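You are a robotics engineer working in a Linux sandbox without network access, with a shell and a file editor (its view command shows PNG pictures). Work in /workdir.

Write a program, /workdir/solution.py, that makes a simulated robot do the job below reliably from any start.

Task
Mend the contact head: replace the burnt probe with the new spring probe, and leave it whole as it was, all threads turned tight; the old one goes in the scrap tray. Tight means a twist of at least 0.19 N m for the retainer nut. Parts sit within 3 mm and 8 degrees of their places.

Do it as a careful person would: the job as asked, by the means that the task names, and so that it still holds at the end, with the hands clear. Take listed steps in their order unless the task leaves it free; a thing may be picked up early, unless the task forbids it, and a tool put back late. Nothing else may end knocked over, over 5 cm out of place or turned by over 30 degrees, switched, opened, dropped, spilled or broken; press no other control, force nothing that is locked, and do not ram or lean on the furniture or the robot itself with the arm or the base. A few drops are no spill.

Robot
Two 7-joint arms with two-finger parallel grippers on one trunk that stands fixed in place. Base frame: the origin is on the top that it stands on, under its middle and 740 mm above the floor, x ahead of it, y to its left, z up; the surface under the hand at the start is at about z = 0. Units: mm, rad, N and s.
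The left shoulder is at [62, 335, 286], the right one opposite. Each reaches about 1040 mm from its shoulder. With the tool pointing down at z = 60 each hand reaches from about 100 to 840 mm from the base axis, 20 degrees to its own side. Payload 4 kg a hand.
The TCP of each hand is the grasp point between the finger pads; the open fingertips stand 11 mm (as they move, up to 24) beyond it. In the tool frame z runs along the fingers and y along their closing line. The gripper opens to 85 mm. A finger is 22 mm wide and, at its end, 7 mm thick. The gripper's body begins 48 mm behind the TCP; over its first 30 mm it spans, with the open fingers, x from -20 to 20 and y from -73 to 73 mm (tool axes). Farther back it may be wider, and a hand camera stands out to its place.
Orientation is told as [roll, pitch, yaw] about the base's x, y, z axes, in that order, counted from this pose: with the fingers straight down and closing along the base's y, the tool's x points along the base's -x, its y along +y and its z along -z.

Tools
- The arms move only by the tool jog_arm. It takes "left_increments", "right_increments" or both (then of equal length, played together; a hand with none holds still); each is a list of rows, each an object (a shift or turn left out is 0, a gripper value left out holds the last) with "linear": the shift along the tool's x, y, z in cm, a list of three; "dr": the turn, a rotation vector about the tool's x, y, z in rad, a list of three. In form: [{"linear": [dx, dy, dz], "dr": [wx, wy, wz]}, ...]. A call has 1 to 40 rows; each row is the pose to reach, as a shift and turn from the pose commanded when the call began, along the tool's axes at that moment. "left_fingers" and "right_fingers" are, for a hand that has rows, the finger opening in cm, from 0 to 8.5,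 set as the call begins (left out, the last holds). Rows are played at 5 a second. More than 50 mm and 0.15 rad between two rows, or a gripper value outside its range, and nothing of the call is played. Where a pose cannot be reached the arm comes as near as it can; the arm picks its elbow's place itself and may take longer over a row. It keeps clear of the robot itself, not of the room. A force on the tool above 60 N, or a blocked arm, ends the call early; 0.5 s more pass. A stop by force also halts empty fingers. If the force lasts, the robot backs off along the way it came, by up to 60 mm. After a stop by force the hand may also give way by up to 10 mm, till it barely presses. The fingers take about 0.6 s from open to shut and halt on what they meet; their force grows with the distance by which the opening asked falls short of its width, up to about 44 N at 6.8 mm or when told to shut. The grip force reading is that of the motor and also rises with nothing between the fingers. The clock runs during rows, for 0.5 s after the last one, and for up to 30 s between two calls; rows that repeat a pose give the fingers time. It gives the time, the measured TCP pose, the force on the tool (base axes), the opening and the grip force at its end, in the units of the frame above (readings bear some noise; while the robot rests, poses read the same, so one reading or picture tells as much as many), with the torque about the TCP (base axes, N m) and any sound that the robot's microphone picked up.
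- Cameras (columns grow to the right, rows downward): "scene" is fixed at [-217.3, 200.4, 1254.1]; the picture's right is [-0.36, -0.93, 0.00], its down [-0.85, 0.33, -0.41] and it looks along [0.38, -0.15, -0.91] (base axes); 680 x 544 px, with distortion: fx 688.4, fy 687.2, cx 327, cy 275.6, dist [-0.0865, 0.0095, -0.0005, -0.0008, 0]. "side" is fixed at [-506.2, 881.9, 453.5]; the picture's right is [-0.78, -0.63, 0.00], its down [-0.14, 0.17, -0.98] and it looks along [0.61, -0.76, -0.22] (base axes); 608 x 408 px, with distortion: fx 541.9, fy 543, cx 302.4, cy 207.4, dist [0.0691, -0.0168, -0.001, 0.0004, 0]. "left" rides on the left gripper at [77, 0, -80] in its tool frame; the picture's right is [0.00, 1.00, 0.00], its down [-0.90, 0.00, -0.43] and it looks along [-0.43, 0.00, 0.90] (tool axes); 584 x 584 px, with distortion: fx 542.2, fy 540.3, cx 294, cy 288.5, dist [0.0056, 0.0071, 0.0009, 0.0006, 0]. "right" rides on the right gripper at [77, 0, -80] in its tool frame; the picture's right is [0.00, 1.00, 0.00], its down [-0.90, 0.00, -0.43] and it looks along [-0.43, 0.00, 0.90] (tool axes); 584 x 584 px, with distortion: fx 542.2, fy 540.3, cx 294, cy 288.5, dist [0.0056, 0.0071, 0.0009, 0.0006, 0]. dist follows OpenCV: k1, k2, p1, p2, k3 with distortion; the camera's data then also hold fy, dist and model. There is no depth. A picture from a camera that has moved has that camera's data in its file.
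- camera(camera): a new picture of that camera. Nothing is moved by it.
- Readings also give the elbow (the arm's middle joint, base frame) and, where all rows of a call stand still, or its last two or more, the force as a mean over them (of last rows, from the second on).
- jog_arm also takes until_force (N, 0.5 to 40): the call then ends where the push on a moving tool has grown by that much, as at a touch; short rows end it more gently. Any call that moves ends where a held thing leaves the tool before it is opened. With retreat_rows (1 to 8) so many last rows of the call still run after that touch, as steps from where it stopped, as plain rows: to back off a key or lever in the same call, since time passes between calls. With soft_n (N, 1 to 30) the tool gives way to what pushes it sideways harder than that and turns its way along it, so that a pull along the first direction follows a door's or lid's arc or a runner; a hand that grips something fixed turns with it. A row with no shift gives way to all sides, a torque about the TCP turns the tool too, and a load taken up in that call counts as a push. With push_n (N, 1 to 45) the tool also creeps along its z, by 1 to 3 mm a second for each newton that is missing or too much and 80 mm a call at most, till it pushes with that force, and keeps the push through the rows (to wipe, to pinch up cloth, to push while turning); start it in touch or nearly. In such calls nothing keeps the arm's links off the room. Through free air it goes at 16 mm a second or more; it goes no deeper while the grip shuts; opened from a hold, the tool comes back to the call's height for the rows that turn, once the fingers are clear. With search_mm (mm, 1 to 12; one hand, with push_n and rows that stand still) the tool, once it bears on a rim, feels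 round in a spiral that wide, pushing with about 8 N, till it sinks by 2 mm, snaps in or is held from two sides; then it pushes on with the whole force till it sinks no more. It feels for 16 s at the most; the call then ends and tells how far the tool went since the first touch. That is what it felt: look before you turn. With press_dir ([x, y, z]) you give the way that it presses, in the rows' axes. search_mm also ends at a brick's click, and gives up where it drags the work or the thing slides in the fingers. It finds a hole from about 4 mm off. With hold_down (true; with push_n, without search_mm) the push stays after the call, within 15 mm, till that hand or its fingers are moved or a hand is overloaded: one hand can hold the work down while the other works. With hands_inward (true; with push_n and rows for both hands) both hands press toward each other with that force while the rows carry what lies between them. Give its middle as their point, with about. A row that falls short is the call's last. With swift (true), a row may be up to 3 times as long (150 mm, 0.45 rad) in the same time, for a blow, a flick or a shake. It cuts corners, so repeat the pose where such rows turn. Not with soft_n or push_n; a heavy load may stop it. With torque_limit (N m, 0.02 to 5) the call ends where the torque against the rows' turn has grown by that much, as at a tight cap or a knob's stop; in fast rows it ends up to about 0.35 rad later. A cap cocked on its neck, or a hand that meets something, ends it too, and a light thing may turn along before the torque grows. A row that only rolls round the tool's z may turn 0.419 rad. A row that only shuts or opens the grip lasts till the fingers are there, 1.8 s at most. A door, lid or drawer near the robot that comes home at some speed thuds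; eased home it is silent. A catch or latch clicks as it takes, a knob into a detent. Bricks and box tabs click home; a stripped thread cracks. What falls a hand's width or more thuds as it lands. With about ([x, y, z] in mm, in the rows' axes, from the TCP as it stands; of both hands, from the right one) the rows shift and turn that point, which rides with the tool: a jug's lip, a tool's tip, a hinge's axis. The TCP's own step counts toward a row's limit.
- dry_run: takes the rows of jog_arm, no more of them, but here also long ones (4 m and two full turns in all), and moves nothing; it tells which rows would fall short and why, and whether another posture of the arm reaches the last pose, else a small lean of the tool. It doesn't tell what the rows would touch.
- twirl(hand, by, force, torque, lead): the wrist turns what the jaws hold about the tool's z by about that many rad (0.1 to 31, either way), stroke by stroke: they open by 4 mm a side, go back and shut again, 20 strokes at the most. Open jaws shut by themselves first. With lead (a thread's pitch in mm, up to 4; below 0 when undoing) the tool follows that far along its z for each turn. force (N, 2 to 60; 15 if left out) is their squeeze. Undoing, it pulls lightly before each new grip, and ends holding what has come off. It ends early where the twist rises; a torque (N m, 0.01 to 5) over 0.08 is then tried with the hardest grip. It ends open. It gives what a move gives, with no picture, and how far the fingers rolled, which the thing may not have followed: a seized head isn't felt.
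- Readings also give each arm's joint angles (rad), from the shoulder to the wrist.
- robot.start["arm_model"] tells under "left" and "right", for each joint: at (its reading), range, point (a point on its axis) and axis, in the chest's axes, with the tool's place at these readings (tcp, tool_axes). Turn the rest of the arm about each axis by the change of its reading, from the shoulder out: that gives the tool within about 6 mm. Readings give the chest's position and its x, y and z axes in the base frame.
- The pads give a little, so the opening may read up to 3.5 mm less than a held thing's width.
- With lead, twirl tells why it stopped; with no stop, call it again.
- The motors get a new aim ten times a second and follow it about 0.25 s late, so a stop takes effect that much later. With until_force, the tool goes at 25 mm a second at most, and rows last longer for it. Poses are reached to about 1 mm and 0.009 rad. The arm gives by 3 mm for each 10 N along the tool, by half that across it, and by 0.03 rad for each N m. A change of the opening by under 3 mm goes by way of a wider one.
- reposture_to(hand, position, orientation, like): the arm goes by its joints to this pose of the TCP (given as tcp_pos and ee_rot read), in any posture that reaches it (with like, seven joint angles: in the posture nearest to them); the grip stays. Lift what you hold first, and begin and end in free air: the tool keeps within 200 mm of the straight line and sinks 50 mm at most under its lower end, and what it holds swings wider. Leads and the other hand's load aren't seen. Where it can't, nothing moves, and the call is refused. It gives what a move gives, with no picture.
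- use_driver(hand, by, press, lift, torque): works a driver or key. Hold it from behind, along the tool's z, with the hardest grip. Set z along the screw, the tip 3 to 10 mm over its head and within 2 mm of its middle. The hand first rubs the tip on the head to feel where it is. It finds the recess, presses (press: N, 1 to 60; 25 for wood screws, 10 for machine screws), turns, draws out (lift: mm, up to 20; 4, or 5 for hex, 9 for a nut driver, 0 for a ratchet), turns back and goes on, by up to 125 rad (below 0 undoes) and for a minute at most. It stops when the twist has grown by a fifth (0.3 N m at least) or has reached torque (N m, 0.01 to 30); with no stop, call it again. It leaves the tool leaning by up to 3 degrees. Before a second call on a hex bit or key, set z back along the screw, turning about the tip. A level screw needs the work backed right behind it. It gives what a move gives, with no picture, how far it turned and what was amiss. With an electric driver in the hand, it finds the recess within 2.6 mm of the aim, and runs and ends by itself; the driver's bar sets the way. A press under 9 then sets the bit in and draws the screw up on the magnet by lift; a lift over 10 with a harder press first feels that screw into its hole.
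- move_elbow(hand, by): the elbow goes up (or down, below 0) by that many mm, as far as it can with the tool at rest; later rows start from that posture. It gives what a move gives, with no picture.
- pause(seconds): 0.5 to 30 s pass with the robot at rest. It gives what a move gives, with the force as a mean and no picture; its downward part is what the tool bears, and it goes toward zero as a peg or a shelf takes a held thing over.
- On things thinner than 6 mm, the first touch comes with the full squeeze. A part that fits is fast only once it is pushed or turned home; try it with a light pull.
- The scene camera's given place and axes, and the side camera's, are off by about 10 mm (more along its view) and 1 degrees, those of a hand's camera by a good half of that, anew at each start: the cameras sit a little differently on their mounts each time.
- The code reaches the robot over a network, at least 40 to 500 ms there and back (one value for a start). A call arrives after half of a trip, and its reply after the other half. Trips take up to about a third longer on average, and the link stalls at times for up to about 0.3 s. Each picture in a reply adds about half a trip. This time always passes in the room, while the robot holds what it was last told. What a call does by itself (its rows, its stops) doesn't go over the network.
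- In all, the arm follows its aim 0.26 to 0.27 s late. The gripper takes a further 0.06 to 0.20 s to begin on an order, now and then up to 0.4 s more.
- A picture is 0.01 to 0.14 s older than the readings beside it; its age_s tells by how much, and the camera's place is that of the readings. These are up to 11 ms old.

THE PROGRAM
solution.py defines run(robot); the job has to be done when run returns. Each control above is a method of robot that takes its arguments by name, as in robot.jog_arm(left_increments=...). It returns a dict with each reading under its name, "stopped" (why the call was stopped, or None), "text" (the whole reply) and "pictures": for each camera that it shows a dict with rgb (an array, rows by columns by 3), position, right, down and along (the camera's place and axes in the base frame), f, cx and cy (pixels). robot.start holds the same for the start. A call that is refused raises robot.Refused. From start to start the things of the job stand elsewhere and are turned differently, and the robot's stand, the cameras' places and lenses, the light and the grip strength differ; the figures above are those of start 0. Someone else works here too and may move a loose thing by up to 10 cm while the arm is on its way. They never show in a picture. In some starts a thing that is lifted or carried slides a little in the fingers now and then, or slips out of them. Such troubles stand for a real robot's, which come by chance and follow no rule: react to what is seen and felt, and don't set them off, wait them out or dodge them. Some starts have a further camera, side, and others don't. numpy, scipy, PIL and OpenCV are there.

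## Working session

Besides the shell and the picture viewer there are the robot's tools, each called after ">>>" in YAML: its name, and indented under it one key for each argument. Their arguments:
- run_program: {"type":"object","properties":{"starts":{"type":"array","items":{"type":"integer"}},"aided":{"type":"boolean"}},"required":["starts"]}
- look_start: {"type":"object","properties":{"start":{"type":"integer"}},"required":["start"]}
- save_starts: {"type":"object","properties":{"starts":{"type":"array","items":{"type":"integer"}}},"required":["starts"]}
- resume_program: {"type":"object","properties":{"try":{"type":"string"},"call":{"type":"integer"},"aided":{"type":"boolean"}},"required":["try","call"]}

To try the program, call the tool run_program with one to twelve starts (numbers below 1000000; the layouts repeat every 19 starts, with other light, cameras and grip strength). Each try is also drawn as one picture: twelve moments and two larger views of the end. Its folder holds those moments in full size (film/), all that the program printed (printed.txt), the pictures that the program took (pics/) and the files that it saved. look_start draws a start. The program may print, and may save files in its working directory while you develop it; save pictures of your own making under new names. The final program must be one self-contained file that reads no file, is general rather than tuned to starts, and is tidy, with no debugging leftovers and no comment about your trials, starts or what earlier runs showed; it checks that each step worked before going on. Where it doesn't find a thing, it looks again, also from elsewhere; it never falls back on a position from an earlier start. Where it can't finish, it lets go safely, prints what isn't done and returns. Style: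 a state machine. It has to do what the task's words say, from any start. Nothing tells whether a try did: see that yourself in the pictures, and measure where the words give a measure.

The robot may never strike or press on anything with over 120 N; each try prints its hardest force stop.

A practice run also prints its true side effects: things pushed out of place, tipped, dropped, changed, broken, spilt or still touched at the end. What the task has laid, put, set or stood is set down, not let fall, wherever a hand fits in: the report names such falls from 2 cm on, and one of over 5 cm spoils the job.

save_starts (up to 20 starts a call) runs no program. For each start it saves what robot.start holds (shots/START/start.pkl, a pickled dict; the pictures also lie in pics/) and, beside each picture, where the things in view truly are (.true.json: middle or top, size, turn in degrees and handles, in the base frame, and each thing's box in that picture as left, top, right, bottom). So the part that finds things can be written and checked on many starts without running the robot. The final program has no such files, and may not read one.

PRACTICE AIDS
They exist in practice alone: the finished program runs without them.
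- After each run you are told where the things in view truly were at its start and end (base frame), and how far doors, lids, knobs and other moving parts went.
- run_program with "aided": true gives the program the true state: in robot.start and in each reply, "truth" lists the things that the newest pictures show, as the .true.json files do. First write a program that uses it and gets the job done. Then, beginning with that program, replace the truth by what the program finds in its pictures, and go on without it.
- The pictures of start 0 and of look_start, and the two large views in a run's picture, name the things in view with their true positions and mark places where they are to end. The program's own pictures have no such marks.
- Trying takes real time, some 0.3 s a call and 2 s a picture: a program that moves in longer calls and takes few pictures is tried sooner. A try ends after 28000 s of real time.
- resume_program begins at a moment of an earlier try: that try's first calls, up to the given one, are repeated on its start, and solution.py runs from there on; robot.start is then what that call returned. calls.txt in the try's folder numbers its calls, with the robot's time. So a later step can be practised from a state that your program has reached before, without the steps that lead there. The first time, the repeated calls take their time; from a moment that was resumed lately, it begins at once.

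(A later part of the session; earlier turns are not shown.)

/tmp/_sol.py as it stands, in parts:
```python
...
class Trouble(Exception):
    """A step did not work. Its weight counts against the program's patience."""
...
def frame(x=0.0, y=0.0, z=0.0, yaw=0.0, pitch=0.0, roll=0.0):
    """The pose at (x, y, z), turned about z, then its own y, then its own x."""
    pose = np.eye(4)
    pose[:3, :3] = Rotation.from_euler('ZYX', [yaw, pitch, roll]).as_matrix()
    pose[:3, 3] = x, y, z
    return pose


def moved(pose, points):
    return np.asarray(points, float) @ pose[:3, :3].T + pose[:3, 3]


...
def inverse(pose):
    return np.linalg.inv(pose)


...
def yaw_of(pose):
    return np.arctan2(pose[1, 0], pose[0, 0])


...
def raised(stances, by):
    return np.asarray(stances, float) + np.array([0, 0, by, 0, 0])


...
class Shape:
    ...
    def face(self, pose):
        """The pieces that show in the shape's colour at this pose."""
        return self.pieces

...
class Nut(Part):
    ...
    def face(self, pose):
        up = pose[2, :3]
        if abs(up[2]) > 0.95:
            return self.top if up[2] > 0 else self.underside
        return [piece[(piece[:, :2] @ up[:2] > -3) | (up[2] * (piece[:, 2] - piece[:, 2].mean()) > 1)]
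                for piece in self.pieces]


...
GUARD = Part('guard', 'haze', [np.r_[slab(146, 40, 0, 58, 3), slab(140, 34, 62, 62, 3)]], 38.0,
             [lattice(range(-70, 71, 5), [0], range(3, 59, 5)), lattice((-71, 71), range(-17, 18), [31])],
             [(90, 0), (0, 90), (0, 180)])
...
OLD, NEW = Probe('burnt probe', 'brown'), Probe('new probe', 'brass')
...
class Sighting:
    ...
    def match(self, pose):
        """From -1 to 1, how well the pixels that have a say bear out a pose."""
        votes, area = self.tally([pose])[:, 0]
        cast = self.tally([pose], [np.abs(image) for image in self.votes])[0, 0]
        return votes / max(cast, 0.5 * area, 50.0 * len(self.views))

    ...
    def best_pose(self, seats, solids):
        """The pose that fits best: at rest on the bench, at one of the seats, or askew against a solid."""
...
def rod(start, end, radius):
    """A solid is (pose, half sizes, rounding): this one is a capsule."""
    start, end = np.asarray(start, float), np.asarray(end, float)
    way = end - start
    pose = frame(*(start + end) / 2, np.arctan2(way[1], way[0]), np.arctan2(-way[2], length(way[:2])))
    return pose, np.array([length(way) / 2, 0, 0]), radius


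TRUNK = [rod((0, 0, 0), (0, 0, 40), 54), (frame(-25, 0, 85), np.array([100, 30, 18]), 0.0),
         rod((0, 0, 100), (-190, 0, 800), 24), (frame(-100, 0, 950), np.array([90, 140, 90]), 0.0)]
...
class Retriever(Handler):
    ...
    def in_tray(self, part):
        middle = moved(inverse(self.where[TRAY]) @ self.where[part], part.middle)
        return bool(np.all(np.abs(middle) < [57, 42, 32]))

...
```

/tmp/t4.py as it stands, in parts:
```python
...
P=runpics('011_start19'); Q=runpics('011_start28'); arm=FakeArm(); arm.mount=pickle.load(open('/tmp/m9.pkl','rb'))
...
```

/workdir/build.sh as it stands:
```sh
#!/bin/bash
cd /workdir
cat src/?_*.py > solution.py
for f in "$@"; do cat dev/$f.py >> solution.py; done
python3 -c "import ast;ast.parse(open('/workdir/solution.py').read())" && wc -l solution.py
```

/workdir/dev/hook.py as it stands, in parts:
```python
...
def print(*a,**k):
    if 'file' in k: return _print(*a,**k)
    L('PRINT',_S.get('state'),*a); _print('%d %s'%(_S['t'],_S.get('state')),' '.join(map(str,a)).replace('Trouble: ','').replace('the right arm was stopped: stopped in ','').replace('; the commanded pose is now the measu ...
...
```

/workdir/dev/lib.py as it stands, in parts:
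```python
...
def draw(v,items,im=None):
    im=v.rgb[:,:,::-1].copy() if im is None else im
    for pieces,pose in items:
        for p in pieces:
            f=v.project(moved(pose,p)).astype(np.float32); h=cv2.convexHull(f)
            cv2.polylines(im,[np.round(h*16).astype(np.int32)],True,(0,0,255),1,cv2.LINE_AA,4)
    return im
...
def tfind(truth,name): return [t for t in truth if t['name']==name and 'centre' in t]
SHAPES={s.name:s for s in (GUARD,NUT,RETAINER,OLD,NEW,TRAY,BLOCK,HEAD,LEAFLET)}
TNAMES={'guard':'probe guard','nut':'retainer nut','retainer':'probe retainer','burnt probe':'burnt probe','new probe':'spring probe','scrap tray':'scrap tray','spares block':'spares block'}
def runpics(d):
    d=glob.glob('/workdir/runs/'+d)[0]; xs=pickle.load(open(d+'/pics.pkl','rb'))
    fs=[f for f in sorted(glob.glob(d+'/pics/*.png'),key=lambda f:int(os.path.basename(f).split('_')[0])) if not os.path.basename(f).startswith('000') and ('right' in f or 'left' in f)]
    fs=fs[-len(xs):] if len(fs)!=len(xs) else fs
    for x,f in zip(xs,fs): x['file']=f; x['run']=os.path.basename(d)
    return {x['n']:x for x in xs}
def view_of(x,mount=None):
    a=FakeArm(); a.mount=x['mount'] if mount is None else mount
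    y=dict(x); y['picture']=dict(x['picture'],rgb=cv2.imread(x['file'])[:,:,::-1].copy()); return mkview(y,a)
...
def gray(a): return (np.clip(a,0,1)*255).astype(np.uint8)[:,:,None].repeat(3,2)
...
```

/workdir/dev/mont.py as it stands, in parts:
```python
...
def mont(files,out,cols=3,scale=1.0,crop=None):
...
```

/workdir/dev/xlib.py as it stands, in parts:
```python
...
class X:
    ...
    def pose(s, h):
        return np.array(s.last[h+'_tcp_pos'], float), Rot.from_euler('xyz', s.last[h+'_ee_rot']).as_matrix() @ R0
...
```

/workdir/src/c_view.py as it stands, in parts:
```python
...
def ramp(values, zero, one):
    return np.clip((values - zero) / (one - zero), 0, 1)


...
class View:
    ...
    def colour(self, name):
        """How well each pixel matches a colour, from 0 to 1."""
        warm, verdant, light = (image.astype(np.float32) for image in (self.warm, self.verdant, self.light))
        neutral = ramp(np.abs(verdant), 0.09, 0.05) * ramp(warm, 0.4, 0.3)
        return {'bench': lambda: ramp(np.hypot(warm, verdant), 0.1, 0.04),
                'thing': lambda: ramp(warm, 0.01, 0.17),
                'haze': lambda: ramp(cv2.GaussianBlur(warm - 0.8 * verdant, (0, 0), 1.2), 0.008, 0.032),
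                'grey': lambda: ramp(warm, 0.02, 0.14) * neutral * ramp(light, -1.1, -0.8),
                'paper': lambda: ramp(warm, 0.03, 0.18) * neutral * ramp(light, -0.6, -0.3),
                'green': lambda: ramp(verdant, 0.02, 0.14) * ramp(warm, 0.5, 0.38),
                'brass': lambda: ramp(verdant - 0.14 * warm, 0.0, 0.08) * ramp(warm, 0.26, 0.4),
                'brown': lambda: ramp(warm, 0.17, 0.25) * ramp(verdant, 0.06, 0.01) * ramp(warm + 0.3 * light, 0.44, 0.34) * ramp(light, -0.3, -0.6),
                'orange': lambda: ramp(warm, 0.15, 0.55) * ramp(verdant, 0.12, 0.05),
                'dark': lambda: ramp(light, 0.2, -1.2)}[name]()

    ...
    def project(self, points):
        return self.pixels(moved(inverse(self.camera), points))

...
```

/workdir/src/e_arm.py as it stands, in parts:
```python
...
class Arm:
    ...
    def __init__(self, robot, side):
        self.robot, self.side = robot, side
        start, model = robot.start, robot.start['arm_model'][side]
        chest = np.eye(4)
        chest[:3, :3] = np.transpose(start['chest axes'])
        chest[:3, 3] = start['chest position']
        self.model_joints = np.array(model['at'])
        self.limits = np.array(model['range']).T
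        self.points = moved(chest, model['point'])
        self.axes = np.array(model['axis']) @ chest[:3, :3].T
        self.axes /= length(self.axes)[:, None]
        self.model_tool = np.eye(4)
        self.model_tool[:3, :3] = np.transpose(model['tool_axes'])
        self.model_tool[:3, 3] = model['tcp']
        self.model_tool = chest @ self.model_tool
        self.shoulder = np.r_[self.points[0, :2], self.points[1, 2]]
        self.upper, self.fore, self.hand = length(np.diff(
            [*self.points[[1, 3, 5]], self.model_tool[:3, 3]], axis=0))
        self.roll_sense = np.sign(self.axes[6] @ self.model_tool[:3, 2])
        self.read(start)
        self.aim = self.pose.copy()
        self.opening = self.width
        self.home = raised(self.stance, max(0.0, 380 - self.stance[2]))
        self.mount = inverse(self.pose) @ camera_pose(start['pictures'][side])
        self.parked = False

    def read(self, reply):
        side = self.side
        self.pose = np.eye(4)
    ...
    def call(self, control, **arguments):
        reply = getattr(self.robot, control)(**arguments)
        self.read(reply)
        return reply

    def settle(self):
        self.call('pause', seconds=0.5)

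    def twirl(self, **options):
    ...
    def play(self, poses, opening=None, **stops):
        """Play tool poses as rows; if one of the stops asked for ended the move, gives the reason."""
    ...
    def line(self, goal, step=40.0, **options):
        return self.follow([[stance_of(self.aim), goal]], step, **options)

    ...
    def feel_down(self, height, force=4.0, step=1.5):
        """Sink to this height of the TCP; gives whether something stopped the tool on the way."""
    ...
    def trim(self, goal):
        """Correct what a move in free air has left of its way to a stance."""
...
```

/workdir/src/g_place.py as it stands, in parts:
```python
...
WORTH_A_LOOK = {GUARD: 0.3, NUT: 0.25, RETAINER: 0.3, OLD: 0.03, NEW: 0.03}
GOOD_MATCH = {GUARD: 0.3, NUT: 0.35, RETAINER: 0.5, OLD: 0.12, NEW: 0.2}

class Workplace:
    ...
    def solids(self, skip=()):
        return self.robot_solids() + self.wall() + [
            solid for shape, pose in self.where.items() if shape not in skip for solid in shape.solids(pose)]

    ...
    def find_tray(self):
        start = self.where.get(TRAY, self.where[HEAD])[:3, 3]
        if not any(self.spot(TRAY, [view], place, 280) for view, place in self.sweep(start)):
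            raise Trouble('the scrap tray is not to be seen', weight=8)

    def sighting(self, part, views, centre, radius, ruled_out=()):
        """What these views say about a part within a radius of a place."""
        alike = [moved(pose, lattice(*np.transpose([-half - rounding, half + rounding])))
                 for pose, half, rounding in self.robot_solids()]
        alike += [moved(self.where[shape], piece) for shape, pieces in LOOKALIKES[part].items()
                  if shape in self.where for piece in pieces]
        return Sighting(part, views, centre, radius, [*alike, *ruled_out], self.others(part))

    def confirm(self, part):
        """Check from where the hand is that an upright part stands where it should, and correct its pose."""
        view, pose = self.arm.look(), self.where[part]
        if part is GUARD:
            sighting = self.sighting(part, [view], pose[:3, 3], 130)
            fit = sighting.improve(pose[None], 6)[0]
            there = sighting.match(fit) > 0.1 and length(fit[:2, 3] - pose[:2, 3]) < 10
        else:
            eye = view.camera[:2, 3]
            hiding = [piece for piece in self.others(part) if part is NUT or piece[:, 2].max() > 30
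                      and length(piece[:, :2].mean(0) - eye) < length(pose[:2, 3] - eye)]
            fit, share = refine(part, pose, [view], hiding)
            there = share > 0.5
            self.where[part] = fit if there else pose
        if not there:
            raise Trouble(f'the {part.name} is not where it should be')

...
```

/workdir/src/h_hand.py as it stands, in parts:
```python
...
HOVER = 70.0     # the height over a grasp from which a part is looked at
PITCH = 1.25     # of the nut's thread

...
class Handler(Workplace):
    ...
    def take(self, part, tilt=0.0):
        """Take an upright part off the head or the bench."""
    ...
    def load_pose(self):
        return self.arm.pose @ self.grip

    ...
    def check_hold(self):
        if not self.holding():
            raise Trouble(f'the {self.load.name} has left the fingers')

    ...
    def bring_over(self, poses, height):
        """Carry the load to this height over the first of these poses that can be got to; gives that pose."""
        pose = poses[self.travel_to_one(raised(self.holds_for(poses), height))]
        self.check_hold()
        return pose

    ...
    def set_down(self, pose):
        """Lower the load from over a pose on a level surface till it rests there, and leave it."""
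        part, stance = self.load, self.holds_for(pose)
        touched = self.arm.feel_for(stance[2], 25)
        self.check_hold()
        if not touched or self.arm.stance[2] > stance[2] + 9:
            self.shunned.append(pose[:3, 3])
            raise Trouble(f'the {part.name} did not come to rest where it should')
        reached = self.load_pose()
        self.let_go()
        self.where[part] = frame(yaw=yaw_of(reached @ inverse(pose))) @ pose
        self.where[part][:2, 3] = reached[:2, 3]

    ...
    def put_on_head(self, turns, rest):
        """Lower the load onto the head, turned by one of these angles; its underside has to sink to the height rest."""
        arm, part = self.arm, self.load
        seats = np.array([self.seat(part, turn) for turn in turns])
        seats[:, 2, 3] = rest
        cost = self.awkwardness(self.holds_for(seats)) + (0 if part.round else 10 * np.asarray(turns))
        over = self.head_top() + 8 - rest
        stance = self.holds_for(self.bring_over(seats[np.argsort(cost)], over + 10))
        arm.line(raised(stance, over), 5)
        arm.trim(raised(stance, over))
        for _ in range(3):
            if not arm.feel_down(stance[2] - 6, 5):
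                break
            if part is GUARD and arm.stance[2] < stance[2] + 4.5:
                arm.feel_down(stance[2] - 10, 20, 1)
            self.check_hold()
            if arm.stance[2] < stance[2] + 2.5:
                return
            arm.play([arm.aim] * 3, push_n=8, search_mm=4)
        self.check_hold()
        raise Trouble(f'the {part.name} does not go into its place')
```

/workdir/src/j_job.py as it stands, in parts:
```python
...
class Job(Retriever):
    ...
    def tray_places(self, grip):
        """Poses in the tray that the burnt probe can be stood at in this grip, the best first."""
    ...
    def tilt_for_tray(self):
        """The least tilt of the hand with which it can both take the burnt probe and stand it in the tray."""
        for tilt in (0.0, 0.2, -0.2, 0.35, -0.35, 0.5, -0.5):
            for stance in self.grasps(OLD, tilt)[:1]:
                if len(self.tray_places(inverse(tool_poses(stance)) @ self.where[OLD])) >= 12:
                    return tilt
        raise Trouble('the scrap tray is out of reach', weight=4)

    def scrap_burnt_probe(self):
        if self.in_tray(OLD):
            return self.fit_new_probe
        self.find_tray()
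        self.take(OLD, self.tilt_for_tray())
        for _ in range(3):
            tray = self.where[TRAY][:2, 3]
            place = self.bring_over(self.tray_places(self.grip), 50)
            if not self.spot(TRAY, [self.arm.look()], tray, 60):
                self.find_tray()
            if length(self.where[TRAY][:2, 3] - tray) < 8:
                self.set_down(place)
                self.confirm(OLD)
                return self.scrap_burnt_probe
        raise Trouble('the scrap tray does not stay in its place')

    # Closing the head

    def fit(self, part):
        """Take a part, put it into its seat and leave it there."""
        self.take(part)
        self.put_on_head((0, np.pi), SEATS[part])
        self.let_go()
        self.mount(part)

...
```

View /workdir/v/m.png

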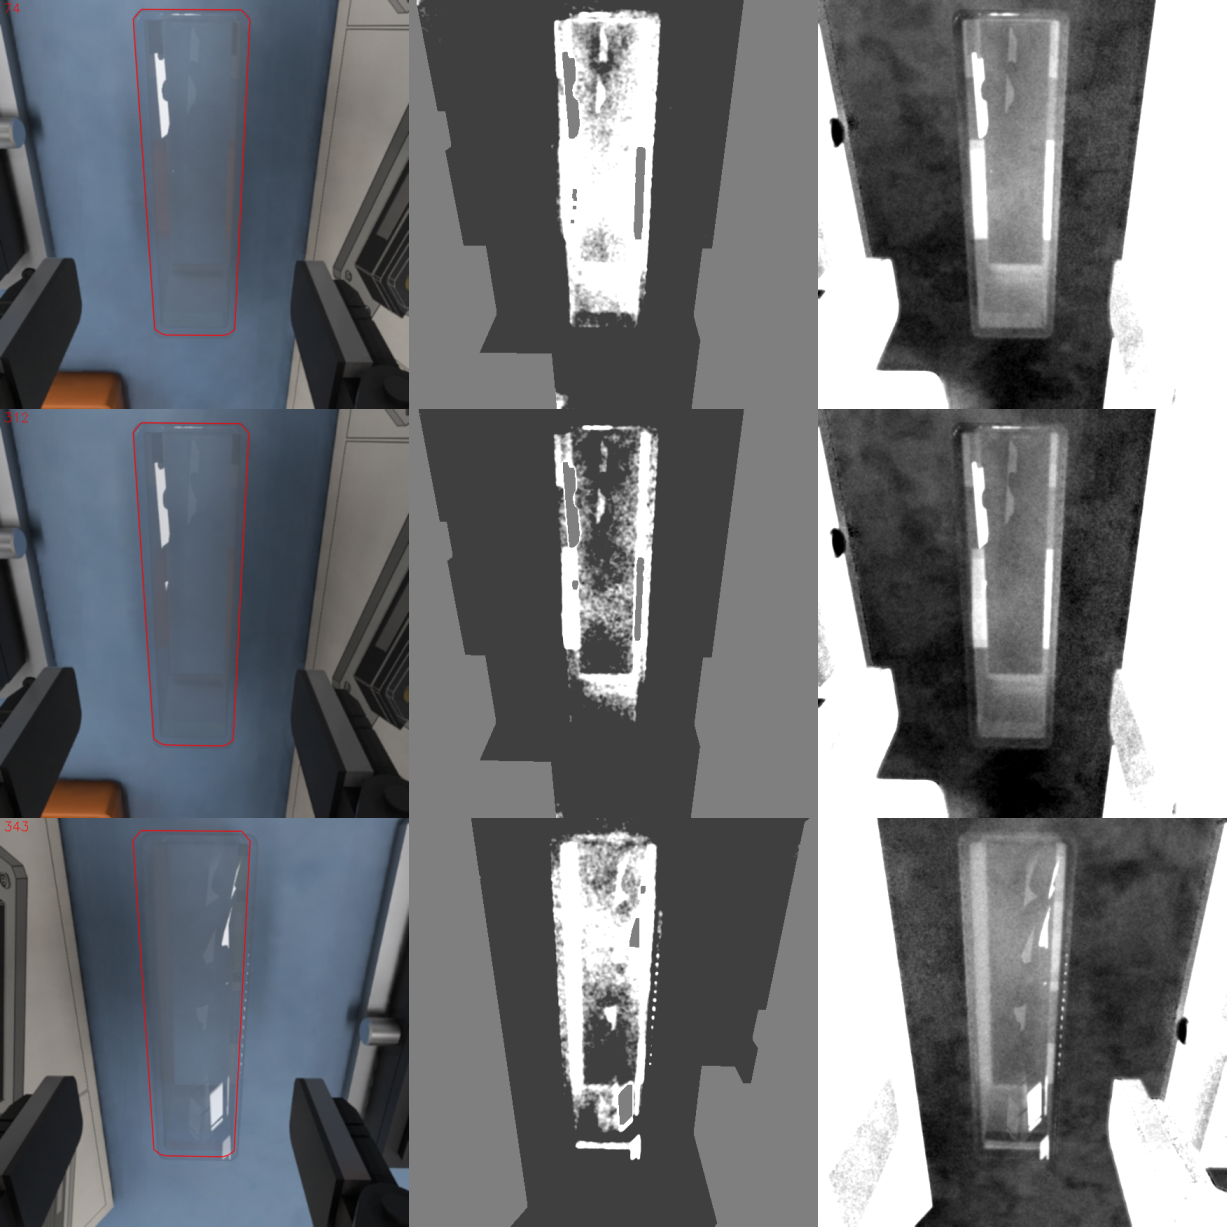

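```bash
cd /workdir && cat > dev/sub.py <<'EOF'
def sub(f,a,b):
    f='/workdir/'+f; s=open(f).read(); assert s.count(a)==1,(f,a,s.count(a)); open(f,'w').write(s.replace(a,b))
def between(f,a,b,new):
    f='/workdir/'+f; s=open(f).read(); i=s.index(a); j=s.index(b,i) if b else len(s); open(f,'w').write(s[:i]+new+s[j:])
EOF
python3 - <<'EOF'
exec(open('/workdir/dev/sub.py').read())
between('src/j_job.py','    def scrap_burnt_probe','    # Closing the head','''    def scrap_burnt_probe(self):
        self.find_tray()
        if self.in_tray(OLD):
            return self.fit_new_probe
        self.take(OLD, self.tilt_for_tray())
        self.set_down(self.bring_over(self.tray_places(self.grip), 50))
        self.confirm(OLD)
        return self.scrap_burnt_probe

''')
between('src/h_hand.py','''        for _ in range(3):
            if not arm.feel_down(stance[2] - 6, 5):''',None,'''        for attempt in range(4):
            if attempt:
                arm.play([arm.aim] * 3, push_n=8, search_mm=4)
            touched = arm.feel_down(stance[2] - 6, 5)
            self.check_hold()
            if not touched:
                break
            if part is not GUARD and arm.stance[2] < stance[2] + SLIDE:
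                return
            if part is GUARD and (arm.snapped or arm.stance[2] < stance[2] + 4.5):
                arm.feel_down(stance[2] - 10, 20, 1)
                return
        raise Trouble(f'the {part.name} does not go into its place')


''')
sub('src/h_hand.py','''PITCH = 1.25 ''','''SLIDE = 9.0      # how far a part may have slid down in the fingers
PITCH = 1.25 ''')
sub('src/h_hand.py','''        if not touched or self.arm.stance[2] > stance[2] + 9:
            self.shunned.append(pose[:3, 3])
''','''        early = self.arm.stance[2] - stance[2]
        if not touched or early > SLIDE:
            self.shunned.append(pose[:3, 3])
            self.grip = inverse(self.arm.pose) @ frame(z=-np.clip(early, -20, 20)) @ self.load_pose()
''')
sub('src/e_arm.py','''        self.read(reply)
        return reply
''','''        self.read(reply)
        heard = ' '.join(line for line in reply['text'].splitlines() if line.startswith('heard'))
        if 'snap' in heard or 'pop' in heard:
            self.snapped = heard.rfind('snap') > heard.rfind('pop')
        return reply
''')
sub('src/e_arm.py','''        self.parked = False

    def read''','''        self.parked = False
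        self.snapped = False     # whether a catch was last heard to take, rather than to let go

    def read''')
sub('src/h_hand.py','''        arm.trim(raised(stance, over))
''','''        arm.trim(raised(stance, over))
        arm.snapped = False
''')
sub('src/g_place.py','sighting.match(fit) > 0.1','sighting.match(fit) > -0.3')
sub('src/c_view.py',"""                'brown': lambda: ramp(warm, 0.17, 0.25) * ramp(verdant, 0.06, 0.01) * ramp(warm + 0.3 * light, 0.44, 0.34) * ramp(light, -0.3, -0.6),
""","""                'brown': lambda: np.maximum(0.5 * ramp(light, -0.9, -1.2) * ramp(warm, 0.02, 0.06),
                                            ramp(warm, 0.17, 0.25) * ramp(verdant, 0.06, 0.01)
                                            * ramp(warm + 0.3 * light, 0.44, 0.34) * ramp(light, -0.3, -0.6)),
""")
EOF
cat > dev/t8.py <<'EOF'
# re-run the sighting of a part on given views: t8.py part run:n,n,n
exec(open('/workdir/dev/lib.py').read())
np.set_printoptions(precision=1,suppress=True,linewidth=200)
class Place(Workplace):
    def __init__(s,x):
        s.where={SHAPES[k]:p for k,p in x['where'].items() if k in SHAPES}
    def robot_solids(s): return TRUNK+[rod((62,y,0),(62,y,286),54) for y in (-335,335)]
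part=SHAPES[sys.argv[1]]; ims=[]
for a in sys.argv[2:]:
    d,ns=a.split(':'); P=runpics(d); xs=[P[int(n)] for n in ns.split(',')]; vs=[view_of(x) for x in xs]
    W=Place(xs[-1]); W.where.pop(part,None); t=[t for x in xs for t in tfind(x['truth'],TNAMES[part.name]) if part is not NEW or abs(t['foot_top_z'][0]-32)>1][0]
    S=W.sighting(part,vs,t['centre'],part.size.max()/2+55); pose=S.best_pose([],W.solids())
    print(a,moved(pose,part.middle),np.degrees(yaw_of(pose)).round(),np.degrees(np.arccos(np.clip(pose[2,2],-1,1))).round(),'match %.2f'%S.match(pose),t['centre'],t['yaw'],t['tilt'],t['foot_top_z'])
    r=int(max(70,part.size.max()*1.6))
    for k in range(2):
      for v,vo in list(zip(vs,S.votes))[-5:]:
        c=np.clip(v.project(np.array([t['centre']],float))[0].astype(int),r,584-r)
        im=draw(v,[(part.face(pose),pose)],gray(vo/2+0.5)) if k else v.rgb[:,:,::-1]
        ims.append(cv2.resize(np.ascontiguousarray(im[c[1]-r:c[1]+r,c[0]-r:c[0]+r]),(260,260)))
mont.mont(ims,'/workdir/v/m.png',min(5,len(vs)),1.0)
EOF
python3 dev/t8.py 'burnt probe' 014_start72:153,156,159,162,165; python3 dev/t1.py '013*' 'burnt probe'; cat dev/t4.py
```

```text
014_start72:153,156,159,162,165 [ 722.2 -119.1   23. ] 135.0 0.0 match 0.04 [722.0, -119.0, 23.0] 56.0 0 [0.0, 46.0]
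burnt 59 err [ 0.2  0.6 -0. ] tilt 0/0 z 23 match 0.48 0.37 6.2s seen
burnt 60 err [-1.1  0.6  0. ] tilt 90/90 z 6 match 0.81 0.68 11.6s seen
burnt 61 err [ 0.9 -0.1  0. ] tilt 90/90 z 6 match 0.53 0.42 11.2s seen
burnt 62 err [-0.1  0.4 -1.4] tilt 0/0 z 69 match 0.88 0.53 7.2s seen
burnt 63 err [0.8 0.6 0. ] tilt 90/90 z 6 match 0.54 0.44 11.1s seen
burnt 64 err [-0.5  0.9 -1.6] tilt 82/80 z 10 match 0.59 0.42 10.8s seen
# false positives: look for a part in views of another one, the real one masked
exec(open('/workdir/dev/t1.py').read().split('for name in')[0])
for name in sys.argv[1].split(','):
    part=SHAPES[name]; out=[]
    for other in (['nut','burnt probe'] if part is GUARD else ['guard']):
      for run,t,xs in cases('013*',other):
        x=dict(xs[-1]); x['where']=dict(x['where']); x['where'][other]=frame(*t['centre'][:2],0,np.radians(t['yaw']),0,0)
        if other=='guard' and t['tilt']>40: x['where'][other]=frame(*t['centre'],np.radians(t['yaw']),0,np.pi/2)@frame(z=-31)
        vs=[view_of(y) for y in xs[-5:]]; W=Place(x,part)
        ro=[slab(*[part.size.max()+14]*2,*u['foot_top_z'])+[*u['centre'][:2],0] for u in tfind(x['truth']+xs[0]['truth'],TNAMES[name])]
        one=W.sighting(part,vs[:1],t['centre'],330,ro); p1=max(one.at_rest(),key=lambda f:f[1])[0]
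        S=W.sighting(part,vs,t['centre'],130,ro); pose=S.best_pose([],W.solids())
        print(name[:5],other[:5],run[-2:],'single %.2f %.2f'%(one.match(p1),np.divide(*one.tally([p1])[:,0])),p1[:2,3],'multi %.2f %.2f'%(S.match(pose),np.divide(*S.tally([pose])[:,0])),pose[:3,3],flush=True)
```

```bash
cd /workdir && python3 dev/t8.py 'burnt probe' 014_start72:153,156,159,162,165
```

```text
014_start72:153,156,159,162,165 [ 722.2 -119.1   23. ] 135.0 0.0 match 0.04 [722.0, -119.0, 23.0] 56.0 0 [0.0, 46.0]
```

View /workdir/v/m.png

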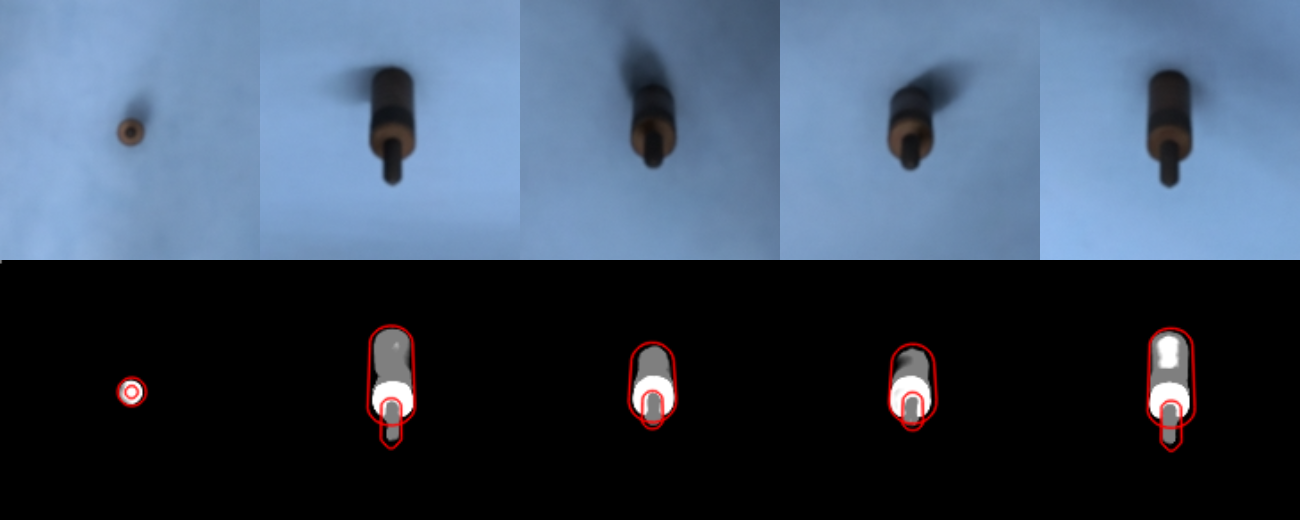

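```bash
cd /workdir && python3 - <<'EOF'
exec(open('/workdir/dev/sub.py').read())
sub('src/c_view.py',"0.5 * ramp(light, -0.9, -1.2) * ramp(warm, 0.02, 0.06),","0.5 * ramp(light, -0.4, -0.8),")
sub('src/g_place.py',"OLD: 0.12, NEW: 0.2","OLD: 0.08, NEW: 0.2")
EOF
(python3 dev/t8.py 'burnt probe' 014_start72:153,156,159,162,165; python3 dev/t1.py '013*' 'burnt probe') > /tmp/a.txt & python3 dev/t4.py 'burnt probe' > /tmp/b.txt; wait; cat /tmp/a.txt /tmp/b.txt; ./build.sh hook
```

```text
014_start72:153,156,159,162,165 [ 722.1 -119.    23. ] -28.0 0.0 match 0.35 [722.0, -119.0, 23.0] 56.0 0 [0.0, 46.0]
burnt 59 err [ 0.3 -0.4  0. ] tilt 0/0 z 23 match 0.72 0.47 6.8s seen
burnt 60 err [-0.5  0.4  0. ] tilt 90/90 z 6 match 0.92 0.73 11.6s seen
burnt 61 err [ 0.1 -0.7  0. ] tilt 90/90 z 6 match 0.78 0.52 10.7s seen
burnt 62 err [-0.1  0.4 -1.3] tilt 1/0 z 69 match 0.95 0.55 8.5s seen
burnt 63 err [0.6 0.4 0. ] tilt 90/90 z 6 match 0.75 0.54 10.7s seen
burnt 64 err [-0.3  0.3 -2.2] tilt 81/80 z 10 match 0.88 0.52 10.8s seen
burnt guard 57 single 0.00 0.00 [ 417.2 -215. ] multi 0.00 0.00 [414.   22.4   0. ]
burnt guard 58 single 0.00 0.00 [371.1 -61.3] multi 0.00 0.00 [53.1 31.6  0. ]
burnt guard 59 single 0.00 0.00 [244.9 -33. ] multi 0.00 0.00 [ 61.1 -32.8   0. ]
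burnt guard 60 single 0.00 0.00 [ 608. -329.] multi 0.00 0.00 [626.5 -24.8  55.1]
burnt guard 61 single 0.00 0.00 [ 561.5 -272.9] multi 0.00 nan [ 909.8 -170.9    6. ]
burnt guard 62 single 0.00 0.00 [ 556.2 -184.2] multi 0.02 0.01 [ 481.4 -322.6    4.4]
burnt guard 63 single 0.00 0.00 [ 469.4 -294.6] multi 0.00 0.00 [485.5  15.   44.5]
burnt guard 64 single 0.00 0.00 [280.9 -24.4] multi 0.00 0.00 [41.8 46.2  0. ]
burnt guard 65 single 0.00 0.00 [417.6  21.5] multi 0.00 0.00 [420.2 113.7   0. ]
burnt guard 66 single 0.00 0.00 [472.8 126.8] multi 0.00 0.00 [462.3 131.9  46.9]
burnt guard 67 single 0.00 0.00 [ 473.  -154.2] multi 0.00 0.00 [544.2   2.1   0. ]
burnt guard 68 single 0.00 0.00 [ 363.1 -155.2] multi 0.00 0.00 [266.8 -29.4  48.4]
2033 solution.py/workdir/dev/t4.py:13: RuntimeWarning: invalid value encountered in divide
  print(name[:5],other[:5],run[-2:],'single %.2f %.2f'%(one.match(p1),np.divide(*one.tally([p1])[:,0])),p1[:2,3],'multi %.2f %.2f'%(S.match(pose),np.divide(*S.tally([pose])[:,0])),pose[:3,3],flush=True)
```

```bash
cd /workdir && sed -i 's/OLD: 0.08, NEW: 0.2/OLD: 0.12, NEW: 0.2/' src/g_place.py && ./build.sh hook two drop
```

```text
2054 solution.py
```

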